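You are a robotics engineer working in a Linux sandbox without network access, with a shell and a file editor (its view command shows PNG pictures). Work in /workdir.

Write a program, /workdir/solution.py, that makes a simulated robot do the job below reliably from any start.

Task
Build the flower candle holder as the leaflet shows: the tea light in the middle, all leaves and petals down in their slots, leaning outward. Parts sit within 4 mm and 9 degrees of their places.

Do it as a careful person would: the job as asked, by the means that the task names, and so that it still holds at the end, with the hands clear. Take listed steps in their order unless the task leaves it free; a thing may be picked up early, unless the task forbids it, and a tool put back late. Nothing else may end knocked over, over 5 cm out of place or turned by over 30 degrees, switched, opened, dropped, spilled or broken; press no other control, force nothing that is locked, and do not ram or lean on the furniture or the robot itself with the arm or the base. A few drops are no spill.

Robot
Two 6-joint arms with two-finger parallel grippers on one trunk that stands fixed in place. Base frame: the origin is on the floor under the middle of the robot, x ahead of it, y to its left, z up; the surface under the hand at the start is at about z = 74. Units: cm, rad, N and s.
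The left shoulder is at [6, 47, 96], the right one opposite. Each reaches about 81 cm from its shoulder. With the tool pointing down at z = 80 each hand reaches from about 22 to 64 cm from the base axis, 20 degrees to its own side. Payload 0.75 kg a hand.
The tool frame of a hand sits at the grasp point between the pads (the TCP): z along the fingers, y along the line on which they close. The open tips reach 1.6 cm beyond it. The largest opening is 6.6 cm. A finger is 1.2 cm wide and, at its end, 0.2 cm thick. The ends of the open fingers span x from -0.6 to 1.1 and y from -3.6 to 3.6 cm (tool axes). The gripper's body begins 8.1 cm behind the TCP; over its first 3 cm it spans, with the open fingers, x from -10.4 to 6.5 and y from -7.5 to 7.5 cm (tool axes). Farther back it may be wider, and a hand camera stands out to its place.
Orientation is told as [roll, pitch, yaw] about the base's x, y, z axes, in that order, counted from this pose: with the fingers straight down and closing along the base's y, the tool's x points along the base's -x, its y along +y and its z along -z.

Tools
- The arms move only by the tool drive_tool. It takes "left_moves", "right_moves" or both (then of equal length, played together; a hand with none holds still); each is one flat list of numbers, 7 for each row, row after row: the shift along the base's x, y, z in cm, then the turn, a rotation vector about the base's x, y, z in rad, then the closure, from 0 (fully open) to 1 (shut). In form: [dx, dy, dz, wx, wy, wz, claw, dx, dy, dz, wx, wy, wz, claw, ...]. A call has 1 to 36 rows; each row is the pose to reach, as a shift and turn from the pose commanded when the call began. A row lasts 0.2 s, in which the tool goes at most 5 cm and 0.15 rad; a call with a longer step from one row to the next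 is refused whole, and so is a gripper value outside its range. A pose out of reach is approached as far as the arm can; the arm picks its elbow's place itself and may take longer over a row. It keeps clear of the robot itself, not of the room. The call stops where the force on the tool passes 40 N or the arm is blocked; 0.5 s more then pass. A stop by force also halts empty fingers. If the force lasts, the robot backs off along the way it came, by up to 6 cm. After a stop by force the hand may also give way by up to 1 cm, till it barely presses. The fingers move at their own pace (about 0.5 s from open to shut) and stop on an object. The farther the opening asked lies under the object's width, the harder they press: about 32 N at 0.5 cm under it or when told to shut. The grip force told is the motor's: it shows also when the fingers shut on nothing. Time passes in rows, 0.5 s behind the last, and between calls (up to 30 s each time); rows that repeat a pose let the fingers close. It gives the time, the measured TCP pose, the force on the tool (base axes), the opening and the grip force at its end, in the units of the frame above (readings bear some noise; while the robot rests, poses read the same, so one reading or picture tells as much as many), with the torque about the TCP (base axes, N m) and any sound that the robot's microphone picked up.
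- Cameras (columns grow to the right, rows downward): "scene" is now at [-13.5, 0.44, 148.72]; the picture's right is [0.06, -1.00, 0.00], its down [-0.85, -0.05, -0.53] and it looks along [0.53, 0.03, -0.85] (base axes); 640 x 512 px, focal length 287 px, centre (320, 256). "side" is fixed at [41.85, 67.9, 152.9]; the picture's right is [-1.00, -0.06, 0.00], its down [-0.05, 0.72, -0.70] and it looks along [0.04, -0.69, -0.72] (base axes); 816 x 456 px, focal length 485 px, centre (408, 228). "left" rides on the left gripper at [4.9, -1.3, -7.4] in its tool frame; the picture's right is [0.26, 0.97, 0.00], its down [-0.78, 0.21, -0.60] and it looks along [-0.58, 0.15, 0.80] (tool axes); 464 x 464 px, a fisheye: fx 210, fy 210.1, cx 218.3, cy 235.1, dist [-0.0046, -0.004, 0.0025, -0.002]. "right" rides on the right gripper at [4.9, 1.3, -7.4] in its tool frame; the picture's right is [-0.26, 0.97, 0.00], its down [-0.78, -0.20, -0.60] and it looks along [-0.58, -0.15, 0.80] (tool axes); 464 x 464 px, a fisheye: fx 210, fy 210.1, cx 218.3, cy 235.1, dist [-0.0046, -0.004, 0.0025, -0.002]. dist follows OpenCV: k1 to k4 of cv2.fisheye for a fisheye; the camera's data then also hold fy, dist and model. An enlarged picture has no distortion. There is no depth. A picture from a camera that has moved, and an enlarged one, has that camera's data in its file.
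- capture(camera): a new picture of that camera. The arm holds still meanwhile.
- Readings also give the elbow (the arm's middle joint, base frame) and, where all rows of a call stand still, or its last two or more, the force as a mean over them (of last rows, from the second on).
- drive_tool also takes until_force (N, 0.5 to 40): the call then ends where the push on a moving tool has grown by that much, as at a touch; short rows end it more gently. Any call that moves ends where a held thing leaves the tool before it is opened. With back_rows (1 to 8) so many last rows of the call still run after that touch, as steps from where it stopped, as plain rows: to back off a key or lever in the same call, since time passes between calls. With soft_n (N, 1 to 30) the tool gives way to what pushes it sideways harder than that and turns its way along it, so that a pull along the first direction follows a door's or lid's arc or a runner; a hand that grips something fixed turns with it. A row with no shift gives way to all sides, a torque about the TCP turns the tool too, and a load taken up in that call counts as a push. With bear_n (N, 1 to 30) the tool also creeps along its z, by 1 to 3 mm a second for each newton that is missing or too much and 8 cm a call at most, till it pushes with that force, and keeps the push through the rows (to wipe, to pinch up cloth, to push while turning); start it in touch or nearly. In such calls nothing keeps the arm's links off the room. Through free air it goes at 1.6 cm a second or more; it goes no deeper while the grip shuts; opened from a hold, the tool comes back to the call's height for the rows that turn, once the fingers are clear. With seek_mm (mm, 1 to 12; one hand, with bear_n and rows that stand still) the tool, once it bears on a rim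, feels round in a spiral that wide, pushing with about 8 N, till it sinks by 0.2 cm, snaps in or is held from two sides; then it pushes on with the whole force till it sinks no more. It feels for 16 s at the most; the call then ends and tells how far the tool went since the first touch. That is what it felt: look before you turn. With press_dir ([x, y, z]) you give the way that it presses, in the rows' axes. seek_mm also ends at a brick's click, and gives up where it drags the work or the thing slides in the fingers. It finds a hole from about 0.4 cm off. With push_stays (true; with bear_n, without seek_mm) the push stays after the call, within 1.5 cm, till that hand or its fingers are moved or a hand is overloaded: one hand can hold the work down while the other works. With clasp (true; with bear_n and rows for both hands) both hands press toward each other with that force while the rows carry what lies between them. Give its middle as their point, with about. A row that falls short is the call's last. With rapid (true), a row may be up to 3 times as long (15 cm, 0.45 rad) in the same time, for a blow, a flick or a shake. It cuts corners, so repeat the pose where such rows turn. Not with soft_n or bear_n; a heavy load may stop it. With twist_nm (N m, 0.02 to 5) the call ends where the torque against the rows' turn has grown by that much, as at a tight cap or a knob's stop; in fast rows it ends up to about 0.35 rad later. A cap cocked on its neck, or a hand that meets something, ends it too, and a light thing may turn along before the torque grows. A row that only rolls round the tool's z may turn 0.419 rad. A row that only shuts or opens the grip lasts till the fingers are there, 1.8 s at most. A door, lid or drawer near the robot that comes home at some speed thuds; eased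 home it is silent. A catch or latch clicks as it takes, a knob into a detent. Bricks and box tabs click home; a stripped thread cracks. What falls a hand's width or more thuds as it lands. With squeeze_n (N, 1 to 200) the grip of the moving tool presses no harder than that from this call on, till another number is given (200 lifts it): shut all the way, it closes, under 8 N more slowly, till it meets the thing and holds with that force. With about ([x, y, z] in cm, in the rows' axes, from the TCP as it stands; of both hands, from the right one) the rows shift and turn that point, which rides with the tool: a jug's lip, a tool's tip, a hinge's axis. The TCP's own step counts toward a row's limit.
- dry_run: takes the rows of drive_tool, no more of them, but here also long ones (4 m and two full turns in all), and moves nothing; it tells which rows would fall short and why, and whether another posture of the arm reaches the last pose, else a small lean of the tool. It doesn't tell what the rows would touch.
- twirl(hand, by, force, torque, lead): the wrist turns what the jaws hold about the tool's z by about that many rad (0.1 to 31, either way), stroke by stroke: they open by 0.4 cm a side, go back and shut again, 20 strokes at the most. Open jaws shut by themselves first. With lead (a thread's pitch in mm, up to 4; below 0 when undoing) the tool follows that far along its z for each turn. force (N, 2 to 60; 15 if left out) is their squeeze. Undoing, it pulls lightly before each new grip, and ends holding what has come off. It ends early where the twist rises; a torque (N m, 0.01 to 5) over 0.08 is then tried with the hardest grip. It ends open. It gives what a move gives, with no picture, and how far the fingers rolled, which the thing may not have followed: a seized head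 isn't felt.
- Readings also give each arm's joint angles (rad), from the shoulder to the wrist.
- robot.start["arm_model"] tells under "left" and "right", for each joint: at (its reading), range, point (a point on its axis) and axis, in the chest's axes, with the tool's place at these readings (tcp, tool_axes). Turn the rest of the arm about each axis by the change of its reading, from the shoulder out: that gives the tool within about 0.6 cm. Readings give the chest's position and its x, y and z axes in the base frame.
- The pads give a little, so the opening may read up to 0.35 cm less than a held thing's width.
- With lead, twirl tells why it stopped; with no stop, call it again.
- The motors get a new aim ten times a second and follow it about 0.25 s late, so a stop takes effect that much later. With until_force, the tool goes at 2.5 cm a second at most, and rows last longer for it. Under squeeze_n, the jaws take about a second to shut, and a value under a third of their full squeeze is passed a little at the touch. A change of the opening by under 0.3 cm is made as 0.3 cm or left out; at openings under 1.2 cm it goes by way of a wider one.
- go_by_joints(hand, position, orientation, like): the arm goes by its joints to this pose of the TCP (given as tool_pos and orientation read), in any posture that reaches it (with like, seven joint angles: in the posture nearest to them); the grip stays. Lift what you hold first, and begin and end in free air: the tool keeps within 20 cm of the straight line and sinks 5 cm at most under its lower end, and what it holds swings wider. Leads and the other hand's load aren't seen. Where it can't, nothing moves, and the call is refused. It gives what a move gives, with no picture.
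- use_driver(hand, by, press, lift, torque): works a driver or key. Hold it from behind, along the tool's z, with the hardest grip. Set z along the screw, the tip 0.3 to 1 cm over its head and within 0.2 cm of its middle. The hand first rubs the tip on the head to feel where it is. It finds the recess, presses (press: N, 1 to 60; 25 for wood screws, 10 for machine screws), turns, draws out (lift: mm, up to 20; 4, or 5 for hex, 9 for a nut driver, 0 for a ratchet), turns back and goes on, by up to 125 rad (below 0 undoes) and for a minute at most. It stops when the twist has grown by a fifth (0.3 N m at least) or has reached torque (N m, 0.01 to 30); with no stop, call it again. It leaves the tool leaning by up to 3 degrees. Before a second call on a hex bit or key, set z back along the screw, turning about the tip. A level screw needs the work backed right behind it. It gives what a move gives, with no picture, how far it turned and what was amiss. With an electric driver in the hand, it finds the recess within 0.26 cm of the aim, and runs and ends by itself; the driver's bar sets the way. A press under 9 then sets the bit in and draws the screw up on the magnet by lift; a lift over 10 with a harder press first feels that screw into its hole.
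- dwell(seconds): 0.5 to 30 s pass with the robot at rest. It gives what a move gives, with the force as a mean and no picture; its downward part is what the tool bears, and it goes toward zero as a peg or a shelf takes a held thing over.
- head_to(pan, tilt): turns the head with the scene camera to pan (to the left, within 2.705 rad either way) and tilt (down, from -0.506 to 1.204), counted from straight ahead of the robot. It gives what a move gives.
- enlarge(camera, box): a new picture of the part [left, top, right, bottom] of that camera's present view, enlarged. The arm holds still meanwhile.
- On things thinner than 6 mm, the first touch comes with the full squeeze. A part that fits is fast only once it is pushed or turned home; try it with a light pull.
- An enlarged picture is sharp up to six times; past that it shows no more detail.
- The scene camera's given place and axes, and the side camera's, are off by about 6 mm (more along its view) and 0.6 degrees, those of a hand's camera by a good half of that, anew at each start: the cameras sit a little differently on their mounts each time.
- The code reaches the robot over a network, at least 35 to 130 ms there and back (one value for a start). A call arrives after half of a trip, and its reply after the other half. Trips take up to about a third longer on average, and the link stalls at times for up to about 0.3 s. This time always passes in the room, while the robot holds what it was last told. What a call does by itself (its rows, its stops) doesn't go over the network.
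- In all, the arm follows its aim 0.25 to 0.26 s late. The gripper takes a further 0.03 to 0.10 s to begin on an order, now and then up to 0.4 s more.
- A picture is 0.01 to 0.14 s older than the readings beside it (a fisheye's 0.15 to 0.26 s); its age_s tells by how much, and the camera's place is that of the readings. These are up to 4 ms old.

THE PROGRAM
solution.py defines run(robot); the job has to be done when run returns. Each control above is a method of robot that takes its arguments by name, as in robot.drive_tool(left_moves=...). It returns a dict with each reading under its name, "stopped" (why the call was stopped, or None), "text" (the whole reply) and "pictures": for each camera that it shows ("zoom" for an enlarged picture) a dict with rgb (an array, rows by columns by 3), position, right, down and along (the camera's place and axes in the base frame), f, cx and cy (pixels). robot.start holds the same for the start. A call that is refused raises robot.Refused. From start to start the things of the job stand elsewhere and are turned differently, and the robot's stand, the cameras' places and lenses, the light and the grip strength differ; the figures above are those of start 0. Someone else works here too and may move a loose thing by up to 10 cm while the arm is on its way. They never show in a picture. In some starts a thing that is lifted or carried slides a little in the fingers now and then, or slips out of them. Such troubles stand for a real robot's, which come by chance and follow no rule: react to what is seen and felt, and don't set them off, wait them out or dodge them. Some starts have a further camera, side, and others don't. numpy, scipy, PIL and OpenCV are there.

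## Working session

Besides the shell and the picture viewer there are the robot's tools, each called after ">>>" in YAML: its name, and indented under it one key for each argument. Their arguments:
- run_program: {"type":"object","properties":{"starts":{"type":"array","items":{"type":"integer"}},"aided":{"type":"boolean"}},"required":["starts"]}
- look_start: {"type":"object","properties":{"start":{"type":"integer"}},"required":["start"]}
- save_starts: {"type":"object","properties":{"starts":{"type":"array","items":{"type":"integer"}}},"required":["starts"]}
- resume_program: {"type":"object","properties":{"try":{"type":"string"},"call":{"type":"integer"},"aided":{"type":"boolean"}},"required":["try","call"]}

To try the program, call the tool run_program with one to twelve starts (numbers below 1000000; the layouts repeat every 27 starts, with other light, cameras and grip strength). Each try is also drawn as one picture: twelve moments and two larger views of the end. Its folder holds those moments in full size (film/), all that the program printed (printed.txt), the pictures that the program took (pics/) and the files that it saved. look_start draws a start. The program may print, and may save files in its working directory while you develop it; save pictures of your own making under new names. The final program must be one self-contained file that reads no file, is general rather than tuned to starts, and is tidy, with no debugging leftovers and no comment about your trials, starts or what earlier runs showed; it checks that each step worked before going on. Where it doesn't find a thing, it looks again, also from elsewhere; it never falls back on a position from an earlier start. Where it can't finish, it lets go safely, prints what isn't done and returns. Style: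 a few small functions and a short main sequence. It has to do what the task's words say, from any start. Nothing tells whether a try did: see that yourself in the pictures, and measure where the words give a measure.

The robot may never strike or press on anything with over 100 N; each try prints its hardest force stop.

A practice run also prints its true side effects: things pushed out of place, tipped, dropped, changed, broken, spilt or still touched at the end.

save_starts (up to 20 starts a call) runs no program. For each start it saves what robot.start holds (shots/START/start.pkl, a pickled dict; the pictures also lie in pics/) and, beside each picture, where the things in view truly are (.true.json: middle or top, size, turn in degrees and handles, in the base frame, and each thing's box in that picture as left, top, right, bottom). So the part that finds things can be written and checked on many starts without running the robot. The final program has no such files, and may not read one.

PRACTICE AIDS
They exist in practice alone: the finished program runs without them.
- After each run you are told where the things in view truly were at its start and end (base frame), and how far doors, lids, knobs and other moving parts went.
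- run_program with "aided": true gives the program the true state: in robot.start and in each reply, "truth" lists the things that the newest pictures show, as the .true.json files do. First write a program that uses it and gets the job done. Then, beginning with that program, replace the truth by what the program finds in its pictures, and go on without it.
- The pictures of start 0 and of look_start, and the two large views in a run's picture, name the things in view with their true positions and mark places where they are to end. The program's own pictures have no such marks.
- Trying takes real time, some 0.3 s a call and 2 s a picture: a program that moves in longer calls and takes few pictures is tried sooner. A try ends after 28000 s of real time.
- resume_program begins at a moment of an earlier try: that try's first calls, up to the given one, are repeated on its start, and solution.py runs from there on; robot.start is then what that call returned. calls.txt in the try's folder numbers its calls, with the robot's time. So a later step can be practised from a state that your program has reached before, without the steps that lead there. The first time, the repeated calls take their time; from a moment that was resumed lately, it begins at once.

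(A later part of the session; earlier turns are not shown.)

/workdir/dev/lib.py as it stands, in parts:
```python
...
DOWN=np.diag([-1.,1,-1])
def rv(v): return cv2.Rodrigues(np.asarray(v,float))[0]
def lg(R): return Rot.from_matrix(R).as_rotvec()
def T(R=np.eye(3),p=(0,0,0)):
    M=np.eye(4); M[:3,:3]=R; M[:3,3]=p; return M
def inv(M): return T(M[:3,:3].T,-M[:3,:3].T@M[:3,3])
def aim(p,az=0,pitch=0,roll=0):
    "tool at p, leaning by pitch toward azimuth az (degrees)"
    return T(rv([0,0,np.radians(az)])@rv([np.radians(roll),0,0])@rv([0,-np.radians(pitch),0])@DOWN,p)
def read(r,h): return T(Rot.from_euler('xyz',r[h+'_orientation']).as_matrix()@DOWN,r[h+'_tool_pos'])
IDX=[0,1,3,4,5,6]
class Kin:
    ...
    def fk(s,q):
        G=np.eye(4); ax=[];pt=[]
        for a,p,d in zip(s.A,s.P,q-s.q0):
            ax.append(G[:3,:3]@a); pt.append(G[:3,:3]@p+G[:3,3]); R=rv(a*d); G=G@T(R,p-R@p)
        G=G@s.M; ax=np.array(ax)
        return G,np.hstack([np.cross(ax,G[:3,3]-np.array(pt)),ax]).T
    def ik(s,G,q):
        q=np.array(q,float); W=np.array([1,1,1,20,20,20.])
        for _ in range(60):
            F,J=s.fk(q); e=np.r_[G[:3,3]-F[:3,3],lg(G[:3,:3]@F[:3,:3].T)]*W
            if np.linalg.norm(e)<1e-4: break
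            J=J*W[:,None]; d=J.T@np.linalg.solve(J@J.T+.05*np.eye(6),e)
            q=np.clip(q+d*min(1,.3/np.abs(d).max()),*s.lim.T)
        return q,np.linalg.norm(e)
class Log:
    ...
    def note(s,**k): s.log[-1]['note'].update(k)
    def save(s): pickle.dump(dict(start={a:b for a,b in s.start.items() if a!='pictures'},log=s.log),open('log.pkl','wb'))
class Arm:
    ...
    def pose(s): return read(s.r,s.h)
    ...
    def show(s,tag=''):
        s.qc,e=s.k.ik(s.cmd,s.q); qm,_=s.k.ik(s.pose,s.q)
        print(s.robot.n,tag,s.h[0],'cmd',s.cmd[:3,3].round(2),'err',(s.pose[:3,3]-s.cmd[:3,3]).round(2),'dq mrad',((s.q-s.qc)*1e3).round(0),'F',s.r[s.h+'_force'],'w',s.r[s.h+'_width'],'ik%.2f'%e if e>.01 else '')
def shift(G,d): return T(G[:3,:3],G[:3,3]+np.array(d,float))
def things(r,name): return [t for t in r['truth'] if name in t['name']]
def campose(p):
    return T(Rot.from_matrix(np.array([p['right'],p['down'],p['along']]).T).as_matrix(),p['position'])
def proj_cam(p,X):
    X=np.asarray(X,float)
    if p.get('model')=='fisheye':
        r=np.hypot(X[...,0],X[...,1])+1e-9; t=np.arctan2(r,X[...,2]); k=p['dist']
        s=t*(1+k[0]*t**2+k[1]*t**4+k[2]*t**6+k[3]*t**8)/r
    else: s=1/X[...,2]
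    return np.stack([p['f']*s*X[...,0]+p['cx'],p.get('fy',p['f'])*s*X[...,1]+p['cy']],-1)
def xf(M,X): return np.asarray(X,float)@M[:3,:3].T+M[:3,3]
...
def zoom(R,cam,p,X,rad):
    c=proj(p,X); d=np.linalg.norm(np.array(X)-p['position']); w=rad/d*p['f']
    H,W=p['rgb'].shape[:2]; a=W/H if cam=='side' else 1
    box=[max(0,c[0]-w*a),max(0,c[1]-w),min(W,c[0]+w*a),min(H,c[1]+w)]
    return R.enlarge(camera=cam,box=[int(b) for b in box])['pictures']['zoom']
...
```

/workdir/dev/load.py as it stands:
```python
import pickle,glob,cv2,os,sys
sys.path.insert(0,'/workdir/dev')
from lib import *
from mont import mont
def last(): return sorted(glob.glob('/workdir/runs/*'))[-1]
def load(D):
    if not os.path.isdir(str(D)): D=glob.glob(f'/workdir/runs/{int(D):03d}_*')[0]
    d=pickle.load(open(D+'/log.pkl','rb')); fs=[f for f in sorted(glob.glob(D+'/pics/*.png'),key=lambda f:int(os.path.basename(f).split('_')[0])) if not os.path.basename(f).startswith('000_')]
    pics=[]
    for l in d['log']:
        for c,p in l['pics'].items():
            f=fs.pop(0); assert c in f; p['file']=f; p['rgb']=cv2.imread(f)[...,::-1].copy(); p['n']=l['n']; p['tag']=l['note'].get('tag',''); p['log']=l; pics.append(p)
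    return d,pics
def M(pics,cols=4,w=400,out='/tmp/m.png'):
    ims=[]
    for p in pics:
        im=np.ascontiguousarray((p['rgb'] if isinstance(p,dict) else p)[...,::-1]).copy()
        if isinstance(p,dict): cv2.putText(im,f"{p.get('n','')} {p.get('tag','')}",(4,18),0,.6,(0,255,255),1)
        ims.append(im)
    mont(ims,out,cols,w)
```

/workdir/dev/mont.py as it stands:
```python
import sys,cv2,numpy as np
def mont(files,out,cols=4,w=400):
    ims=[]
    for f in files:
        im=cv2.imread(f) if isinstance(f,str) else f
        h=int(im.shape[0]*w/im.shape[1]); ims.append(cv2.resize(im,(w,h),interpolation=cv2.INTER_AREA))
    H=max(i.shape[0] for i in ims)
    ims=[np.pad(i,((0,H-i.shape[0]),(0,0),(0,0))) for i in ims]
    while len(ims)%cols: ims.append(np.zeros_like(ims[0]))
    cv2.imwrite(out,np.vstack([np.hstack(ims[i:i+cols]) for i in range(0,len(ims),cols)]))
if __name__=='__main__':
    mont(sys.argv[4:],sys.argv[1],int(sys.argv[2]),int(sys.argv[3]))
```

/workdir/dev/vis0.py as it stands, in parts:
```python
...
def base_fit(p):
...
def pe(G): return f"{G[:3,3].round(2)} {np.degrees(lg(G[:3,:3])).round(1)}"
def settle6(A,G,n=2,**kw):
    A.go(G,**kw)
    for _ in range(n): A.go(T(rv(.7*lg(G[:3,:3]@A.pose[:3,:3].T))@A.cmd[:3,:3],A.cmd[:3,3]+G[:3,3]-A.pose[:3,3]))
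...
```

View /tmp/m.png

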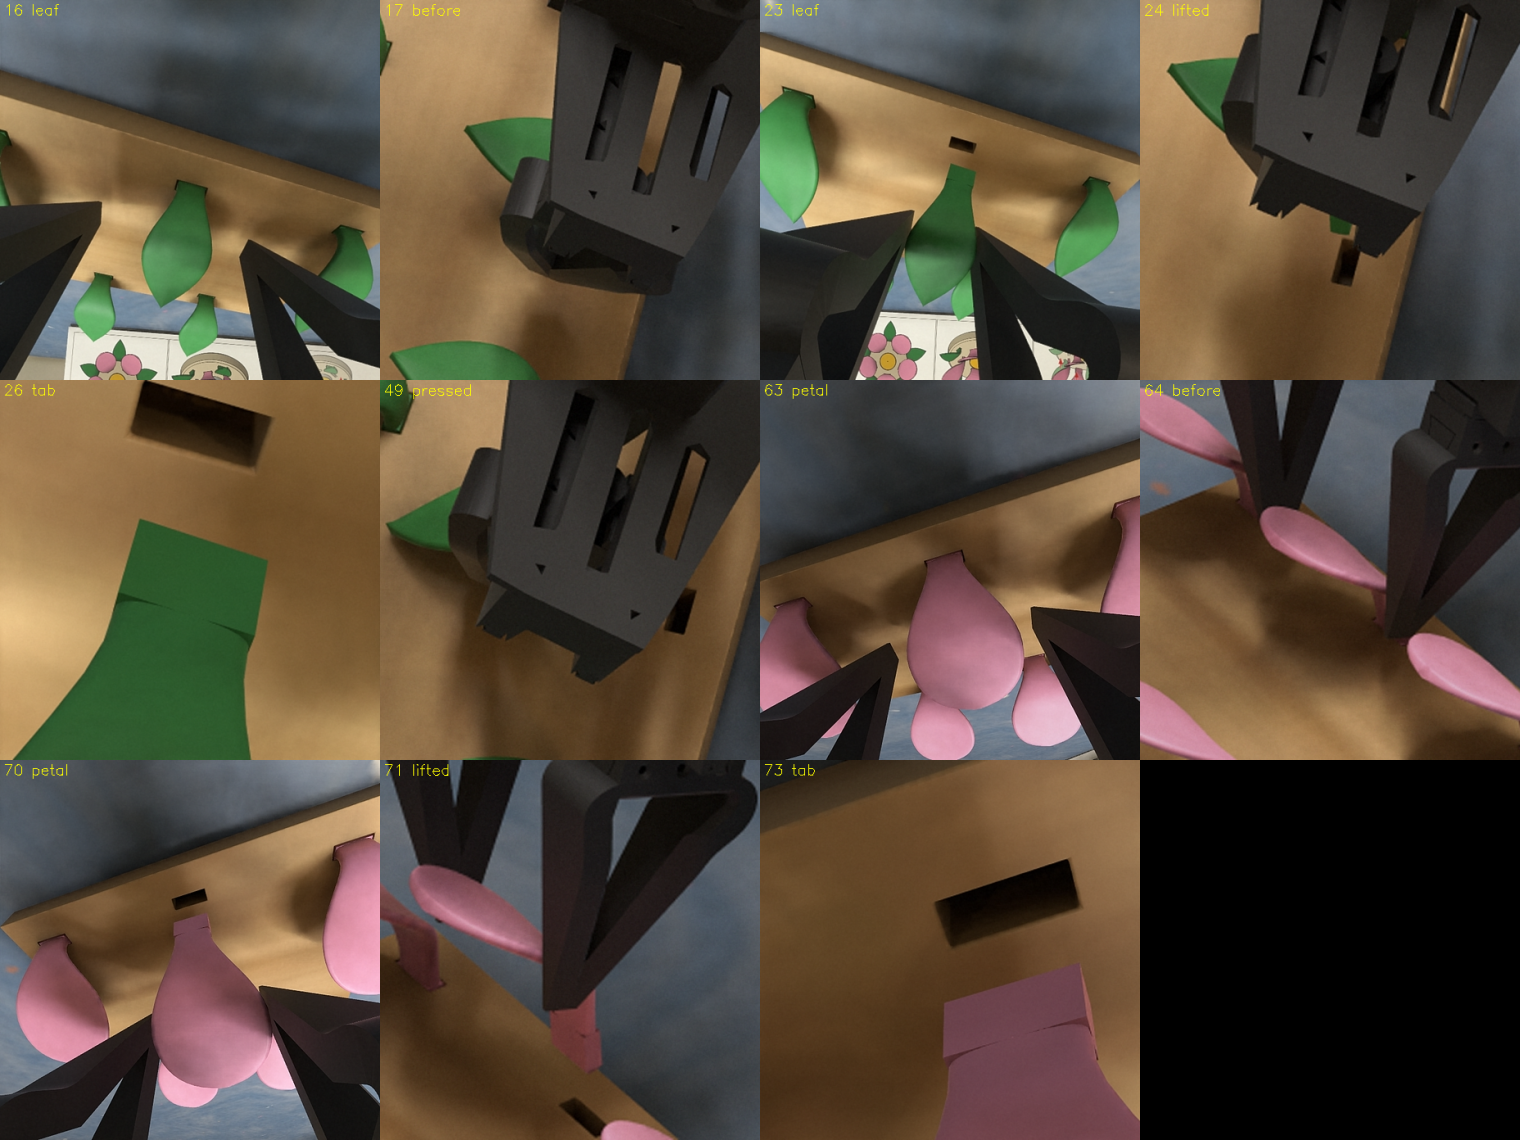

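```bash
cd /workdir/dev
cat >> lib.py <<'E'
def jump(A,G):
    A.r=A.robot.go_by_joints(hand=A.h,position=[float(x) for x in G[:3,3]],orientation=[float(x) for x in Rot.from_matrix(G[:3,:3]@DOWN).as_euler('xyz')]); A.cmd=G.copy(); A.robot.note(h=A.h,cmd=G.copy())
E
cat > e4.py <<'E'
def run(robot):
    R=Log(robot); L=Arm(R,'left'); Q=Arm(R,'right')
    try: go(R,L,Q)
    finally: R.save()
def see_base(R,A,c):
    f=R.capture(camera=A.h)['pictures'][A.h]; p=zoom(R,A.h,f,c,7.5); R.note(tag='base')
    W=base_fit(p); print('  base',pe(W),[t['centre'] for t in things(R.log[-1]['reply'],'base')]); return W
def go(R,L,Q):
    side=R.start['pictures']['side']
    jump(L,aim([30,30,100]));L.show();print(L.r['text'][:300]);jump(Q,aim([30,-30,100]));Q.show()
    tr=R.capture(camera='side')['truth']
    b=np.array([t for t in tr if t['name']=='flower base'][0]['centre'])+[0,0,1.2]
    A=Q; az=np.degrees(np.arctan2(b[1]+47,b[0]-6))
    A.go(aim(b+[-3,-3,12],az,35),aim(b+[-1,-1,7],az,35),claw=0); W=see_base(R,A,b)
    tip=T(p=[0,0,-1.6])
    settle6(A,aim(W[:3,3]+[0,0,2],az,35)@tip,claw=1); 
    zoom(R,'side',side,b+[0,0,1],7); R.note(tag='over')
    for i in range(5):
        A.go(shift(A.cmd,[0,0,-1])); A.show('down')
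        if A.r['right_force'][2]>4: break
    zoom(R,'side',side,b+[0,0,1],7); R.note(tag='in')
    d=np.array([37,-1,0])-b*[1,1,0]; c0=A.cmd
    for i in range(1,7):
        A.go(shift(c0,d*i/6),step=.6); A.show('drag')
        zoom(R,'side',side,b+d*i/6,7); R.note(tag='drag'); print([(t['centre'],t['yaw']) for t in things(R.log[-1]['reply'],'base')])
    A.go(shift(A.cmd,[0,0,8])); b=b+d
    G=aim(b+[0,0,8],0,20)@T(p=[-2,0,0]); A.go(G,claw=0); W=see_base(R,A,b)
    q0,_=A.k.ik(A.cmd,A.q); f=R.capture(camera=A.h)['pictures'][A.h]
    for j,amp in enumerate([8,36,18,14,14,14]):
        seq=[-amp*1.5]+list(np.linspace(-amp,amp,17))+list(np.linspace(amp,-amp,17))[1:]+[0]
        for x in seq:
            q=q0.copy(); q[j]+=x*1e-3; A.go(A.k.fk(q)[0],hold=0); R.note(j=j,x=x)
            zoom(R,A.h,f,b,7.5); R.note(tag='step',j=j,x=x)
    A.go(shift(A.cmd,[0,0,8]))
E
cat lib.py vis0.py e4.py > ../solution.py
```

```text
(no output)
```

>>> run_program:
  starts: [15]
  aided: true

```text
start 15: the program ran to its end; ended at 230 s after 452 calls; force stops 0; side effects: none; picture: runs/008_start15/film.png
truly, at the start (base frame, cm): flower base middle [52.2, -4.8, 75.2], turned -56.0 degrees; yellow tea light middle [51.3, 9.5, 74.7], turned -76.0 degrees; clay leaf middle [51.8, 35.4, 77.0], turned -94.0 degrees; clay leaf middle [51.3, 27.4, 77.0], turned -94.0 degrees; clay leaf middle [50.8, 19.5, 77.0], turned -94.0 degrees; clay leaf middle [60.6, 30.8, 77.0], turned -94.0 degrees; clay leaf middle [60.0, 22.9, 77.0], turned -94.0 degrees; clay petal middle [49.6, -21.2, 77.8], turned -64.0 degrees; clay petal middle [53.1, -28.4, 77.9], turned -64.0 degrees; clay petal middle [56.6, -35.5, 77.8], turned -64.0 degrees; clay petal middle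 [59.4, -20.8, 77.8], turned -64.0 degrees; clay petal middle [62.9, -28.0, 77.8], turned -64.0 degrees; leaf stand middle [53.5, 27.3, 74.9], turned -94.0 degrees; petal stand middle [55.2, -27.3, 74.9], turned -64.0 degrees
truly, at the end (base frame, cm): flower base middle [38.5, -1.6, 75.2], turned -57.0 degrees; yellow tea light middle [51.3, 9.5, 74.7], turned -76.0 degrees; clay leaf middle [51.8, 35.4, 77.0], turned -94.0 degrees; clay leaf middle [51.3, 27.4, 77.0], turned -94.0 degrees; clay leaf middle [50.8, 19.5, 77.0], turned -94.0 degrees; clay leaf middle [60.6, 30.8, 77.0], turned -94.0 degrees; clay leaf middle [60.0, 22.9, 77.0], turned -94.0 degrees; clay petal middle [49.6, -21.2, 77.8], turned -64.0 degrees; clay petal middle [53.1, -28.4, 77.9], turned -64.0 degrees; clay petal middle [56.6, -35.5, 77.8], turned -64.0 degrees; clay petal middle [59.4, -20.8, 77.8], turned -64.0 degrees; clay petal middle [62.9, -28.0, 77.8], turned -64.0 degrees; petal stand middle [55.2, -27.3, 74.9], turned -64.0 degrees; leaf stand middle [53.5, 27.3, 74.9], turned -94.0 degrees
1  l cmd [ 30.  30. 100.] err [-0.02 -0.22 -0.78] dq mrad [ 7. 29. -3. -2.  3.  6.] F [4.8, -3.7, 1.8] w 6.6 
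clock: 1.4
left_tool_pos: [29.98, 29.78, 99.22]
left_orientation: [0.019, 0.023, -0.002]
left_force: [4.8, -3.7, 1.8]
left_torque: [-0.01, 0.13, 0.02]
left_width: 6.6
left_finger_force: 0.1
left_joint angles: [0.623, -0.162, 0.0, 1.981, -0.002, 1.353, 0.621]
left_elbow: [6.8, 46.41, 126.59]
right_to
2  r cmd [ 30. -30. 100.] err [ 0.07  0.1  -0.64] dq mrad [ 2. 25. -3. -2.  2.  6.] F [3.8, 4.3, 1.9] w 6.6 
  base [52.11 -4.47 76.51] [-1.4 -1.5 36. ] [[52.2, -4.8, 75.2]]
11 down r cmd [51.8  -4.62 79.81] err [-0.14 -0.21 -0.48] dq mrad [-0.  6.  1. -5.  9.  4.] F [0.4, 1.3, 1.8] w 0.0 
12 down r cmd [51.8  -4.62 78.81] err [-0.2  -0.25 -0.54] dq mrad [-0.  6.  1. -4. 12.  4.] F [-1.0, -1.0, 1.7] w 0.0 
13 down r cmd [51.8  -4.62 77.81] err [-0.15 -0.18 -0.15] dq mrad [-0. -1.  3. -4.  8.  3.] F [-2.5, -1.5, 5.5] w 0.0 
15 drag r cmd [49.27 -3.99 77.81] err [ 0.96 -0.49 -0.12] dq mrad [-17.  10. -16.  -5.  -0.  -3.] F [9.6, 3.5, 6.0] w 0.0 
[([51.2, -4.6, 75.2], -56.0)]
17 drag r cmd [46.74 -3.35 77.81] err [ 0.96 -0.4  -0.12] dq mrad [-17.  11. -15.  -5.  -0.  -1.] F [8.5, 4.1, 7.3] w 0.0 
[([49.2, -4.0, 75.2], -57.0)]
19 drag r cmd [44.2  -2.72 77.81] err [ 1.06 -0.41 -0.1 ] dq mrad [-17.  10. -18.   3.   1.  -8.] F [8.5, 5.6, 5.8] w 0.0 
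[([47.0, -3.4, 75.2], -57.0)]
21 drag r cmd [41.67 -2.09 77.81] err [ 0.95 -0.29 -0.06] dq mrad [-17.  10. -17.   5.   3.  -9.] F [8.7, 5.6, 5.9] w 0.0 
[([44.4, -2.7, 75.2], -58.0)]
23 drag r cmd [39.14 -1.45 77.81] err [ 0.97 -0.29 -0.05] dq mrad [-18.   9. -14.   6.  -1. -13.] F [8.0, 3.8, 5.3] w 0.0 
[([41.9, -2.0, 75.2], -57.0)]
25 drag r cmd [36.6  -0.82 77.81] err [ 0.87 -0.16 -0.06] dq mrad [-15.   9. -15.  10.   0. -16.] F [7.3, 4.0, 6.0] w 0.0 
[([39.3, -1.3, 75.2], -57.0)]
  base [38.53 -1.33 76.56] [-1.1 -1.2 35.1] [[38.5, -1.6, 75.2]]
```

```bash
cd /workdir/dev
cat > basefine.py <<'E'
from load import *
exec(open('vis0.py').read())
def slotmodel():
    X=[];N=[]
    for k in range(10):
        a=k*np.pi/5; r,l,w=(4.9,1.236,.536) if k%2 else (3.1,1.636,.536); R=rv([0,0,a])
        for s in(-1,1):
            for t in np.linspace(-.35,.35,7): X.append(R@[r+s*w/2,t*l,0]);N.append(R@[s,0,0])
            for t in np.linspace(-.2,.2,3): X.append(R@[r+t*w,s*l/2,0]);N.append(R@[0,s,0])
    return np.array(X),np.array(N)
def fine(p,G):
    X,N=slotmodel(); gray=cv2.GaussianBlur(p['rgb'].mean(2).astype(np.float32),(0,0),.7)
    for rad in(5,3,3):
        u=proj_cam(p,xf(G,X)); t=proj_cam(p,xf(G,X+.01*np.cross([0,0,1],N)))-u; n=np.c_[t[:,1],-t[:,0]]; n/=np.linalg.norm(n,axis=1)[:,None]
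        n*=np.sign(((proj_cam(p,xf(G,X+.01*N))-u)*n).sum(1))[:,None]
        s=np.arange(-rad,rad+.01,.25); Q=u[:,None]+s[None,:,None]*n[:,None]
        v=map_coordinates(gray,[Q[...,1],Q[...,0]],order=3,mode='nearest'); gr=np.gradient(v,axis=1)*4
        j=gr.argmax(1); ok=(gr.max(1)>8)&(j>0)&(j<len(s)-1); e=u+s[j][:,None]*n
        r=least_squares(lambda x:((proj_cam(p,xf(G@T(rv(x[:3]),x[3:]),X))-e)*n).sum(1)[ok],np.zeros(6),loss='soft_l1',f_scale=.3); G=G@T(rv(r.x[:3]),r.x[3:])
    return G
d,P=load(8); K=Kin(d['start'],'right'); S=[p for p in P if p['tag']=='step']
rows=[]; W0=None
q=np.array([l for l in d['log'] if l['call']=='drive_tool'][-2]['reply']['right_joint angles'])[IDX]
LG={l['n']:l for l in d['log']}
CT=None
for p in S:
    C=campose(p); G=fine(p,inv(C)@(base_fit(p) if W0 is None else W0)); W=C@G
    if W0 is None: W0=W
    l=LG[p['n']-1]; Tr=read(l['reply'],'right')
    if CT is None: CT=inv(Tr)@C
    qc=K.ik(l['note']['cmd'],q)[0]; qr=K.ik(C@inv(CT),q)[0]; Tt=W0@inv(G)@inv(CT); qt=K.ik(Tt,q)[0]
    rows.append(np.r_[l['note']['j'],qc,qr,qt,Tr[:3,3],Tt[:3,3],K.ik(Tr,q)[0],np.array(l['reply']['right_joint angles'])[IDX]])
np.save('/tmp/steps.npy',rows)
E
python3 basefine.py; cat > plot.py <<'E'
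import numpy as np,cv2
def plot(series,title='',size=(500,330)):
    W,H=size; im=np.full((H,W,3),255,np.uint8); xs=np.concatenate([s[0] for s in series]); ys=np.concatenate([s[1] for s in series])
    x0,x1,y0,y1=xs.min(),xs.max()+1e-9,ys.min(),ys.max()+1e-9
    f=lambda x,y:(int(40+(x-x0)/(x1-x0)*(W-50)),int(H-25-(y-y0)/(y1-y0)*(H-50)))
    for v in np.linspace(y0,y1,6): cv2.line(im,f(x0,v),f(x1,v),(225,)*3); cv2.putText(im,'%.3g'%v,(0,f(x0,v)[1]),0,.35,(0,0,0))
    for v in np.linspace(x0,x1,6): cv2.line(im,f(v,y0),f(v,y1),(225,)*3); cv2.putText(im,'%.3g'%v,(f(v,y0)[0]-10,H-8),0,.35,(0,0,0))
    for s,c in zip(series,[(255,0,0),(0,0,255),(0,160,0),(0,0,0),(200,0,200),(0,160,200)]):
        pts=[f(*p) for p in zip(s[0],s[1])]
        for p in pts: cv2.circle(im,p,2,c,-1)
        if len(s)<3: cv2.polylines(im,[np.array(pts)],False,c)
    cv2.putText(im,title,(50,14),0,.5,(0,0,0)); return im
E
python3 - <<'E'
from plot import *
from mont import mont
A=np.load('/tmp/steps.npy'); ims=[]
np.set_printoptions(precision=2,suppress=True,linewidth=150)
for j in range(6):
    a=A[A[:,0]==j][:-1]; q0=A[-1,1+j]
    ims.append(plot([((a[:,1+j]-q0)*1e3,(a[:,7+j]-q0)*1e3),((a[:,1+j]-q0)*1e3,(a[:,13+j]-q0)*1e3)],f'joint {j} blue read, red seen'))
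    print(j,'seen-read tcp std',(a[:,22:25]-a[:,19:22]).std(0)*10,'mm; other joints read std',a[:,7:13].std(0)*1e3)
mont(ims,'/tmp/m.png',3,500)
E
```

```text
0 seen-read tcp std [0.17 0.22 0.13] mm; other joints read std [5.34 1.67 2.61 1.33 3.73 2.33]
1 seen-read tcp std [0.29 0.33 0.52] mm; other joints read std [ 0.5  18.66  1.13  1.28  2.86  1.6 ]
2 seen-read tcp std [0.29 0.2  0.21] mm; other joints read std [ 0.26  1.2  11.51  2.49  2.57  2.28]
3 seen-read tcp std [0.14 0.14 0.12] mm; other joints read std [0.51 0.33 3.89 8.69 3.14 1.88]
4 seen-read tcp std [0.09 0.15 0.12] mm; other joints read std [ 0.23  0.39  2.38  1.64 10.1   2.55]
5 seen-read tcp std [0.12 0.07 0.07] mm; other joints read std [0.31 0.43 1.12 0.45 0.94 6.79]
```

View /tmp/m.png

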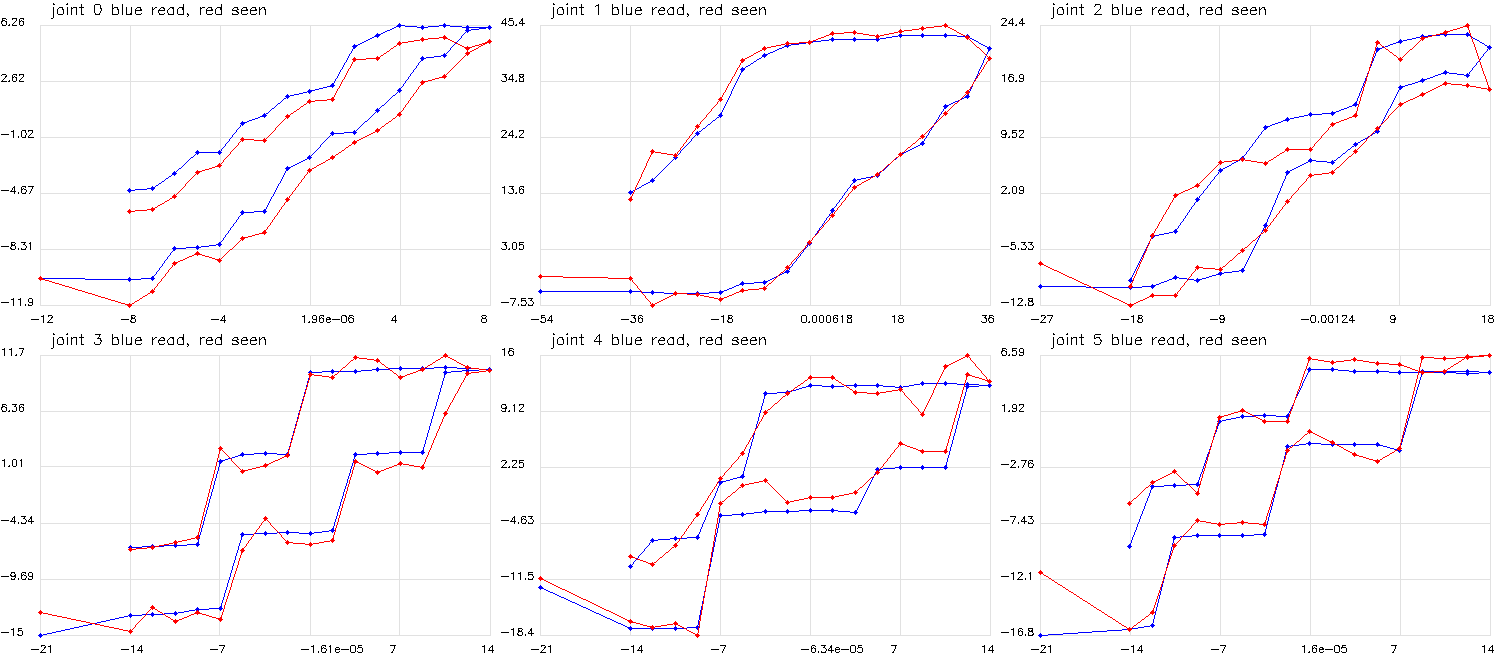

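```bash
cd /workdir/dev; python3 - <<'E'
import numpy as np
A=np.load('/tmp/steps.npy'); np.set_printoptions(precision=1,suppress=True,linewidth=150)
q0=A[-1,1:7]
for j in (0,3,5):
    print('joint',j)
    for a in A[A[:,0]==j][:26]: print('%6.1f'%((a[1+j]-q0[j])*1e3),(a[7:13]-q0)*1e3,(a[19:22]-A[-1,19:22])*10)
E
```

```text
joint 0
 -12.0 [-10.2   6.2  14.1   3.5  -2.4  -3.5] [ 4.7 -3.2  5.5]
  -8.0 [-10.3   7.2  12.7   3.6  -1.2  -3.5] [ 4.9 -3.2  5.3]
  -7.0 [-10.2   7.4  12.3   3.5  -1.3  -3.4] [ 4.9 -3.1  5.4]
  -6.0 [-8.2  6.7 13.1  3.3 -0.2 -1.9] [ 4.2 -2.5  5.4]
  -5.0 [-8.2  7.2 11.9  3.3  0.1 -2. ] [ 4.2 -2.3  5.5]
  -4.0 [-8.   7.5 10.9  3.4  0.4 -2. ] [ 4.3 -2.1  5.6]
  -3.0 [-5.9  7.5 10.9  3.2  1.6 -0. ] [ 2.7 -1.5  5.6]
  -2.0 [-5.9  8.   9.6  3.3  2.1 -0.2] [ 2.7 -1.3  5.7]
  -1.0 [-3.1  8.7 10.6  2.3 -1.1 -0.1] [2.6 0.4 5.1]
   0.0 [-2.4  8.9 10.4  2.   1.1 -0.5] [ 1.4 -0.5  5. ]
   1.0 [-0.8  9.4  9.8  2.1  1.2 -0.6] [0.7 0.  5. ]
   2.0 [-0.7  9.8  9.2  2.2  1.5 -0.7] [0.7 0.1 4.9]
   3.0 [ 0.7  9.2 10.2  1.9  1.1  1.2] [0.3 0.6 5.1]
   4.0 [ 2.   9.3 10.   1.9  1.3  2.2] [-0.5  1.   5.1]
   5.0 [4.1 9.1 9.4 1.9 2.4 3.7] [-1.1  1.7  5. ]
   6.0 [ 4.3 10.  15.2  0.3 -8.   3.6] [-1.3  2.   3.1]
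   7.0 [ 5.9 10.  15.5  0.1 -8.   3.1] [-2.2  2.5  3.2]
   8.0 [ 6.1 10.1 15.8  0.1 -8.1  3.2] [-2.3  2.5  3.1]
   7.0 [ 6.1 10.3 15.7  0.  -8.1  3.1] [-2.4  2.5  3. ]
   6.0 [ 6.2 10.1 16.4 -0.1 -8.3  3.3] [-2.4  2.5  2.9]
   5.0 [ 6.1 10.2 17.  -0.2 -8.7  3.3] [-2.4  2.4  2.7]
   4.0 [ 6.3 10.6 17.2 -0.2 -8.8  3.8] [-2.3  2.1  2.4]
   3.0 [ 5.6 10.8 17.3 -0.3 -8.9  3.7] [-2.   1.8  2.3]
   2.0 [ 4.8 10.7 16.8 -0.3 -8.6  1.9] [-1.8  1.7  2.2]
   1.0 [ 2.4 10.6 17.3  3.1 -2.9  1.7] [-1.8  0.2  2. ]
   0.0 [ 1.9 10.5 16.7  2.8 -2.8  1.6] [-1.4  0.2  2.2]
joint 3
 -21.0 [ -0.7  17.4   0.3 -15.    2.   -0.5] [4.2 0.6 4.3]
 -14.0 [ -0.4  16.8   2.3 -13.2   1.4  -0. ] [3.8 0.5 4. ]
 -12.3 [ -0.5  16.7   3.4 -13.1   1.1   0. ] [3.6 0.2 4. ]
 -10.5 [ -0.4  16.8   4.  -13.    1.    0.1] [3.5 0.1 3.8]
  -8.8 [ -0.4  17.5   2.6 -12.6   2.4  -0.6] [3.4 0.  3.6]
  -7.0 [ -0.3  17.6   3.2 -12.5   2.3  -0.7] [ 3.1 -0.2  3.3]
  -5.3 [ 0.2 17.6  7.  -5.4 -3.5  0.3] [1.8 0.7 1.8]
  -3.5 [ 0.2 17.3  8.3 -5.3 -4.   0.3] [1.7 0.6 1.5]
  -1.8 [-0.1 17.5  9.7 -5.3 -5.6 -0.2] [1.7 0.4 0.9]
  -0.0 [ 0.2 17.4 10.6 -5.3 -5.8 -0.1] [1.5 0.3 0.7]
   1.8 [ 0.7 17.8 10.9 -5.1 -6.1  0.4] [1.1 0.3 0.7]
   3.5 [ 0.8 17.5 11.8  2.2 -6.3  3.1] [-0.2  0.8  0.2]
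   5.3 [ 1.  17.3 12.   2.3 -6.2  3.3] [-0.2  0.8  0.2]
   7.0 [ 1.  17.4 11.9  2.4 -6.1  3.2] [-0.2  0.8  0.2]
   8.8 [ 0.9 17.5 12.1  2.4 -6.2  4.2] [-0.3  0.7  0.2]
  10.5 [ 1.  17.  13.3 10.1 -7.1  4.5] [-1.5  1.  -0.4]
  12.3 [ 0.8 17.  13.7 10.3 -7.3  4.3] [-1.7  1.  -0.5]
  14.0 [ 1.  16.9 13.9 10.3 -7.2  4.4] [-1.7  0.9 -0.6]
  12.3 [ 1.  17.1 13.9 10.4 -7.3  4.2] [-1.8  0.9 -0.7]
  10.5 [ 0.8 16.9 14.5 10.5 -7.6  2.7] [-1.8  0.8 -0.8]
   8.8 [ 0.8 17.1 14.2 10.4 -7.1  2.7] [-1.8  0.7 -0.8]
   7.0 [ 0.8 17.  13.9 10.4 -5.8  2.7] [-1.8  0.6 -0.7]
   5.3 [ 0.6 16.9 13.7 10.3 -5.8  2.6] [-1.7  0.6 -0.6]
   3.5 [ 0.8 17.  13.3 10.2 -5.6  2.8] [-1.6  0.7 -0.5]
   1.8 [ 0.6 16.9 13.  10.1 -5.4  2.7] [-1.5  0.7 -0.4]
   0.0 [ 0.5 17.  12.5 10.1 -5.1  2.4] [-1.4  0.7 -0.3]
joint 5
 -21.0 [  0.2  19.    4.7   2.6  -1.1 -16.8] [0.8 1.6 1.1]
 -14.0 [  0.1  19.1   5.8   1.8  -1.1 -16.3] [0.7 1.2 0.7]
 -12.3 [  0.2  19.5   6.2   1.9  -1.6 -16. ] [0.6 0.7 0.6]
 -10.5 [ 0.3 18.6  7.2  1.2  1.7 -8.6] [0.3 0.2 0.6]
  -8.8 [ 0.3 18.4  7.1  1.1  1.9 -8.5] [0.3 0.2 0.6]
  -7.0 [ 0.4 18.8  6.5  1.   2.3 -8.4] [0.3 0.2 0.6]
  -5.3 [ 0.4 18.8  6.5  1.   2.3 -8.5] [0.3 0.2 0.7]
  -3.5 [ 0.5 18.8  6.5  0.8  2.3 -8.4] [0.3 0.2 0.7]
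  -1.8 [ 0.7 19.2  5.8  0.6  1.6 -1. ] [0.4 0.4 0.7]
   0.0 [ 0.8 19.1  6.7  0.5  1.1 -0.8] [0.4 0.3 0.5]
   1.8 [ 0.7 19.1  7.1  0.6  1.  -0.9] [0.3 0.2 0.4]
   3.5 [ 0.6 19.   7.6  0.6  0.7 -0.9] [0.3 0.1 0.3]
   5.3 [ 0.5 19.2  7.5  0.6  0.7 -0.9] [0.3 0.1 0.2]
   7.0 [ 0.  19.7  7.4  1.1  0.6 -1.4] [0.3 0.  0.1]
   8.8 [ 0.  18.7  9.   0.7 -0.2  5.2] [0.1 0.  0. ]
  10.5 [ 0.  18.5  9.   0.7 -0.1  5.3] [0.1 0.  0.1]
  12.3 [ 0.1 18.7  8.5  0.8 -0.   5.2] [0.1 0.1 0.1]
  14.0 [-0.1 18.8  8.3  0.8 -0.1  5.2] [0.1 0.1 0.1]
  12.3 [-0.1 18.6  8.3  0.9 -0.   5.1] [0.1 0.1 0.2]
  10.5 [-0.1 18.6  8.4  0.9 -0.1  5.1] [0.1 0.2 0.2]
   8.8 [-0.  18.9  7.8  1.   0.1  5.1] [0.1 0.2 0.2]
   7.0 [-0.  18.9  7.9  1.  -0.   5.2] [0.1 0.2 0.2]
   5.3 [-0.  18.8  8.   1.  -0.1  5.2] [0.1 0.2 0.2]
   3.5 [-0.  18.8  8.   1.  -0.1  5.2] [0.1 0.2 0.2]
   1.8 [ 0.2 18.7  8.2  0.8  0.   5.4] [0.1 0.2 0.2]
   0.0 [ 0.2 18.8  8.1  0.8  0.1  5.4] [0.1 0.2 0.2]
```

```bash
cd /workdir/dev
cat > e5.py <<'E'
def run(robot):
    R=Log(robot); L=Arm(R,'left'); Q=Arm(R,'right')
    try: go(R,L,Q)
    finally: R.save()
def jrows(A,qs):
    rows=[]
    for q in qs:
        P=A.k.fk(q)[0]; rows+=[*(P[:3,3]-A.cmd[:3,3]),*lg(P[:3,:3]@A.cmd[:3,:3].T),A.claw]
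    A.r=A.robot.drive_tool(**{A.h+'_moves':[float(x) for x in rows]}); A.cmd=P; A.robot.note(h=A.h,cmd=P.copy())
    return A.k.ik(A.pose,qs[-1])[0]
def go(R,L,Q):
    rng=np.random.default_rng(0)
    jump(L,aim([30,30,100]));jump(Q,aim([30,-30,100])); A=Q
    A.go(aim([38,-5,90],30,20)); q0,_=A.k.ik(A.cmd,A.q)
    D=np.array([12,70,35,30,30,30])*1e-3
    for name,mask,n in[('all1',[1,1,1,1,1,1],1),('all3',[1,1,1,1,1,1],3),('all8',[1,1,1,1,1,1],8),('big1',[1,1,1,0,0,0],1),('big3',[1,1,1,0,0,0],3),('big8',[1,1,1,0,0,0],8)]:
        E=[];X=[]
        for i in range(12):
            q=q0+rng.uniform(-5,5,6)*1e-3*mask
            qm=jrows(A,[q-D*mask]*2+[q-D*mask*(1-k/n) for k in range(1,n+1)]+[q])
            E.append((qm-q)*1e3); X.append((A.pose[:3,3]-A.cmd[:3,3])*10)
        print(name,'mean',np.mean(E[1:],0).round(1),'std',np.std(E[1:],0).round(2),'tcp mm std',np.std(X[1:],0).round(2))
    for j in range(3):
      for sg in(1,-1):
        q=q0.copy(); q[j]-=sg*D[j]; jrows(A,[q]*2); q=q0.copy(); qm=jrows(A,[q]*2); out=[]
        for i in range(12):
            q[j]+=sg*[1,3,2][j]*1e-3; q2=jrows(A,[q]); out.append((q2-qm)*1e3); qm=q2
        print('steps',j,sg,np.array(out)[:,j].round(1),'others max',np.abs(np.array(out)).max(0).round(1))
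    out=[]
    for i in range(8):
        A.r=R.dwell(seconds=1); out.append(A.pose[:3,3])
    print(np.array(out)-out[0])
    print(R.dry_run(right_moves=[0,0,1,0,0,0,0])['text'])
E
cat lib.py e5.py > ../solution.py
```

```text
(no output)
```

>>> run_program:
  starts: [15,3]
  aided: true

```text
start 15: the program crashed; ended at 6 s after 4 calls; force stops 0; side effects: none; picture: runs/009_start15/film.png
truly, at the start (base frame, cm): flower base middle [52.2, -4.8, 75.2], turned -56.0 degrees; yellow tea light middle [51.3, 9.5, 74.7], turned -76.0 degrees; clay leaf middle [51.8, 35.4, 77.0], turned -94.0 degrees; clay leaf middle [51.3, 27.4, 77.0], turned -94.0 degrees; clay leaf middle [50.8, 19.5, 77.0], turned -94.0 degrees; clay leaf middle [60.6, 30.8, 77.0], turned -94.0 degrees; clay leaf middle [60.0, 22.9, 77.0], turned -94.0 degrees; clay petal middle [49.6, -21.2, 77.8], turned -64.0 degrees; clay petal middle [53.1, -28.4, 77.9], turned -64.0 degrees; clay petal middle [56.6, -35.5, 77.8], turned -64.0 degrees; clay petal middle [59.4, -20.8, 77.8], turned -64.0 degrees; clay petal middle [62.9, -28.0, 77.8], turned -64.0 degrees; leaf stand middle [53.5, 27.3, 74.9], turned -94.0 degrees; petal stand middle [55.2, -27.3, 74.9], turned -64.0 degrees
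truly, at the end (base frame, cm): flower base middle [52.2, -4.8, 75.2], turned -56.0 degrees; yellow tea light middle [51.3, 9.5, 74.7], turned -76.0 degrees; clay leaf middle [51.8, 35.4, 77.0], turned -94.0 degrees; clay leaf middle [51.3, 27.4, 77.0], turned -94.0 degrees; clay leaf middle [50.8, 19.5, 77.0], turned -94.0 degrees; clay leaf middle [60.6, 30.8, 77.0], turned -94.0 degrees; clay leaf middle [60.0, 22.9, 77.0], turned -94.0 degrees; clay petal middle [49.6, -21.2, 77.8], turned -64.0 degrees; clay petal middle [53.1, -28.4, 77.9], turned -64.0 degrees; clay petal middle [56.6, -35.5, 77.8], turned -64.0 degrees; clay petal middle [59.4, -20.8, 77.8], turned -64.0 degrees; clay petal middle [62.9, -28.0, 77.8], turned -64.0 degrees; petal stand middle [55.2, -27.3, 74.9], turned -64.0 degrees; leaf stand middle [53.5, 27.3, 74.9], turned -94.0 degrees
Traceback (most recent call last):
  File "solution.py", line 100, in run
    try: go(R,L,Q)
         ~~^^^^^^^
  File "solution.py", line 117, in go
    qm=jrows(A,[q-D*mask]*2+[q-D*mask*(1-k/n) for k in range(1,n+1)]+[q])
  File "solution.py", line 106, in jrows
    A.r=A.robot.drive_tool(**{A.h+'_moves':[float(x) for x in rows]}); A.cmd=P; A.robot.note(h=A.h,cmd=P.copy())
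        ~~~~~~~~~~~~~~~~~~^^^^^^^^^^^^^^^^^^^^^^^^^^^^^^^^^^^^^^^^^^^
  File "solution.py", line 40, in f
    r=getattr(s.r,name)(**k); s.n+=1
Refused: row 1 steps farther than a row can; nothing moved

start 3: the program crashed; ended at 6 s after 4 calls; force stops 0; side effects: none; picture: runs/009_start3/film.png
truly, at the start (base frame, cm): flower base middle [48.8, -1.0, 75.2], turned -85.0 degrees; yellow tea light middle [38.7, 14.0, 74.7], turned -107.0 degrees; clay leaf middle [52.0, 40.8, 77.0], turned -118.0 degrees; clay leaf middle [48.2, 33.8, 77.0], turned -118.0 degrees; clay leaf middle [44.4, 26.7, 77.0], turned -118.0 degrees; clay leaf middle [58.0, 33.0, 77.0], turned -118.0 degrees; clay leaf middle [54.2, 26.0, 77.0], turned -118.0 degrees; clay petal middle [61.5, -14.1, 77.8], turned -127.0 degrees; clay petal middle [56.6, -20.5, 77.9], turned -127.0 degrees; clay petal middle [51.7, -26.8, 77.8], turned -127.0 degrees; clay petal middle [66.2, -22.8, 77.8], turned -127.0 degrees; clay petal middle [61.3, -29.1, 77.8], turned -127.0 degrees; petal stand middle [58.5, -21.9, 74.9], turned -127.0 degrees; leaf stand middle [50.2, 32.7, 74.9], turned -118.0 degrees
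truly, at the end (base frame, cm): flower base middle [48.8, -1.0, 75.2], turned -85.0 degrees; yellow tea light middle [38.7, 14.0, 74.7], turned -107.0 degrees; clay leaf middle [52.0, 40.8, 77.0], turned -118.0 degrees; clay leaf middle [48.2, 33.8, 77.0], turned -118.0 degrees; clay leaf middle [44.4, 26.7, 77.0], turned -118.0 degrees; clay leaf middle [58.0, 33.0, 77.0], turned -118.0 degrees; clay leaf middle [54.2, 26.0, 77.0], turned -118.0 degrees; clay petal middle [61.5, -14.1, 77.8], turned -127.0 degrees; clay petal middle [56.6, -20.5, 77.9], turned -127.0 degrees; clay petal middle [51.7, -26.8, 77.8], turned -127.0 degrees; clay petal middle [66.2, -22.8, 77.8], turned -127.0 degrees; clay petal middle [61.3, -29.1, 77.8], turned -127.0 degrees; petal stand middle [58.5, -21.9, 74.9], turned -127.0 degrees; leaf stand middle [50.2, 32.7, 74.9], turned -118.0 degrees
Traceback (most recent call last):
  File "solution.py", line 100, in run
    try: go(R,L,Q)
         ~~^^^^^^^
  File "solution.py", line 117, in go
    qm=jrows(A,[q-D*mask]*2+[q-D*mask*(1-k/n) for k in range(1,n+1)]+[q])
  File "solution.py", line 106, in jrows
    A.r=A.robot.drive_tool(**{A.h+'_moves':[float(x) for x in rows]}); A.cmd=P; A.robot.note(h=A.h,cmd=P.copy())
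        ~~~~~~~~~~~~~~~~~~^^^^^^^^^^^^^^^^^^^^^^^^^^^^^^^^^^^^^^^^^^^
  File "solution.py", line 40, in f
    r=getattr(s.r,name)(**k); s.n+=1
Refused: row 1 steps farther than a row can; nothing moved
```

```bash
cd /workdir/dev; sed -i 's/D=np.array(\[12,70,35,30,30,30\])/D=np.array([12,58,22,25,25,25])/; s/\[q-D\*mask\]\*2+/[q-D*mask*.5]+[q-D*mask]*2+/; s/for k in range(1,n+1)\]+\[q\])/for k in range(1,n+1)]+[q]) if n>1 else jrows(A,[q-D*mask*.5]+[q-D*mask]*2+[q-D*mask*.25,q,q])/' e5.py; cat lib.py e5.py > ../solution.py
```

```text
(no output)
```

>>> run_program:
  starts: [15]
  aided: true

```text
start 15: the program ran to its end; ended at 255 s after 168 calls; force stops 0; side effects: none; picture: runs/010_start15/film.png
truly, at the start (base frame, cm): flower base middle [52.2, -4.8, 75.2], turned -56.0 degrees; yellow tea light middle [51.3, 9.5, 74.7], turned -76.0 degrees; clay leaf middle [51.8, 35.4, 77.0], turned -94.0 degrees; clay leaf middle [51.3, 27.4, 77.0], turned -94.0 degrees; clay leaf middle [50.8, 19.5, 77.0], turned -94.0 degrees; clay leaf middle [60.6, 30.8, 77.0], turned -94.0 degrees; clay leaf middle [60.0, 22.9, 77.0], turned -94.0 degrees; clay petal middle [49.6, -21.2, 77.8], turned -64.0 degrees; clay petal middle [53.1, -28.4, 77.9], turned -64.0 degrees; clay petal middle [56.6, -35.5, 77.8], turned -64.0 degrees; clay petal middle [59.4, -20.8, 77.8], turned -64.0 degrees; clay petal middle [62.9, -28.0, 77.8], turned -64.0 degrees; leaf stand middle [53.5, 27.3, 74.9], turned -94.0 degrees; petal stand middle [55.2, -27.3, 74.9], turned -64.0 degrees
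truly, at the end (base frame, cm): flower base middle [52.2, -4.8, 75.2], turned -56.0 degrees; yellow tea light middle [51.3, 9.5, 74.7], turned -76.0 degrees; clay leaf middle [51.8, 35.4, 77.0], turned -94.0 degrees; clay leaf middle [51.3, 27.4, 77.0], turned -94.0 degrees; clay leaf middle [50.8, 19.5, 77.0], turned -94.0 degrees; clay leaf middle [60.6, 30.8, 77.0], turned -94.0 degrees; clay leaf middle [60.0, 22.9, 77.0], turned -94.0 degrees; clay petal middle [49.6, -21.2, 77.8], turned -64.0 degrees; clay petal middle [53.1, -28.4, 77.9], turned -64.0 degrees; clay petal middle [56.6, -35.5, 77.8], turned -64.0 degrees; clay petal middle [59.4, -20.8, 77.8], turned -64.0 degrees; clay petal middle [62.9, -28.0, 77.8], turned -64.0 degrees; petal stand middle [55.2, -27.3, 74.9], turned -64.0 degrees; leaf stand middle [53.5, 27.3, 74.9], turned -94.0 degrees
all1 mean [-1.6  4.1  1.3 -1.8 -4.3 -1.3] std [0.98 1.72 2.87 2.59 2.84 2.95] tcp mm std [0.3  0.41 0.43]
all3 mean [-2.   4.9  0.1 -0.6 -1.6 -0.6] std [1.17 1.49 2.9  2.13 3.85 3.69] tcp mm std [0.35 0.39 0.59]
all8 mean [-2.3  3.7  3.3 -0.2 -3.5 -1.9] std [0.82 1.75 1.65 2.19 2.72 2.06] tcp mm std [0.43 0.51 0.84]
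big1 mean [-2.4  5.2 -0.5  1.2  1.3  0.2] std [1.52 1.53 2.13 1.93 1.57 2.03] tcp mm std [0.41 0.67 0.53]
big3 mean [-2.1  5.8 -1.5  0.7  1.4  0.3] std [1.56 1.84 3.36 1.93 2.41 2.23] tcp mm std [0.33 0.79 0.54]
big8 mean [-1.1  5.1  0.9 -0.5 -0.9  2.9] std [0.91 1.54 2.01 2.26 2.3  2.47] tcp mm std [0.34 0.36 0.57]
steps 0 1 [0.5 1.6 1.4 0.1 3.1 0.  0.4 0.3 1.6 1.8 0.1 0.2] others max [3.1 0.5 1.9 2.  1.7 4.2]
steps 0 -1 [-0.6 -1.1 -1.1 -2.1 -1.4  0.  -1.3 -1.4  0.2 -0.8 -1.  -0.7] others max [2.1 1.6 2.6 2.8 3.6 6.2]
steps 1 1 [ 1.1  2.7  6.1  1.6  5.   2.1  5.7  0.4  2.8  0.8  8.2 -0.5] others max [1.4 8.2 1.5 7.5 7.3 3.9]
steps 1 -1 [-3.  -0.9 -5.6 -3.3 -5.3 -2.6 -0.6 -4.6 -1.6 -2.8 -6.3 -0.4] others max [0.7 6.3 2.8 5.9 3.8 3.5]
steps 2 1 [-0.4  8.3  5.9  1.  -0.2  8.3  1.  -0.6  3.4  0.1  0.6  2. ] others max [ 1.1  1.8  8.3 10.   6.4  6.5]
steps 2 -1 [-1.2 -6.9 -0.4 -1.4 -7.5 -1.4 -1.  -6.  -1.  -1.5  0.9 -1.8] others max [0.6 1.1 7.5 2.6 6.6 2.4]
[[0.   0.   0.  ]
 [0.02 0.03 0.03]
 [0.03 0.05 0.05]
 [0.04 0.08 0.08]
 [0.05 0.1  0.1 ]
 [0.05 0.11 0.1 ]
 [0.05 0.12 0.11]
 [0.06 0.13 0.11]]
every row is in reach
```

```bash
cd /workdir/dev
cat > e6.py <<'E'
def run(robot):
    R=Log(robot); L=Arm(R,'left'); Q=Arm(R,'right')
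    for A,sg in((L,1),(Q,-1)):
        jump(A,aim([38,sg*25,102],0,0)); jump(A,aim([30,sg*48,100],0,20))
    R.head_to(pan=0,tilt=.9); R.capture(camera='scene'); R.enlarge(camera='scene',box=[150,150,490,400]); R.note(tag='survey')
    for A,sg in((L,1),(Q,-1)):
        jump(A,aim([38,sg*14,92],-sg*30,15))
        for c in(0,.5,.85):
            A.go(A.cmd,claw=c,hold=4)
            R.enlarge(camera=A.h,box=[120,120,340,340]); R.note(tag='finger',w=A.r[A.h+'_width'],h=A.h,tool=A.pose)
        jump(A,aim([30,sg*48,100],0,20))
    R.save()
E
cat lib.py e6.py > ../solution.py
```

```text
(no output)
```

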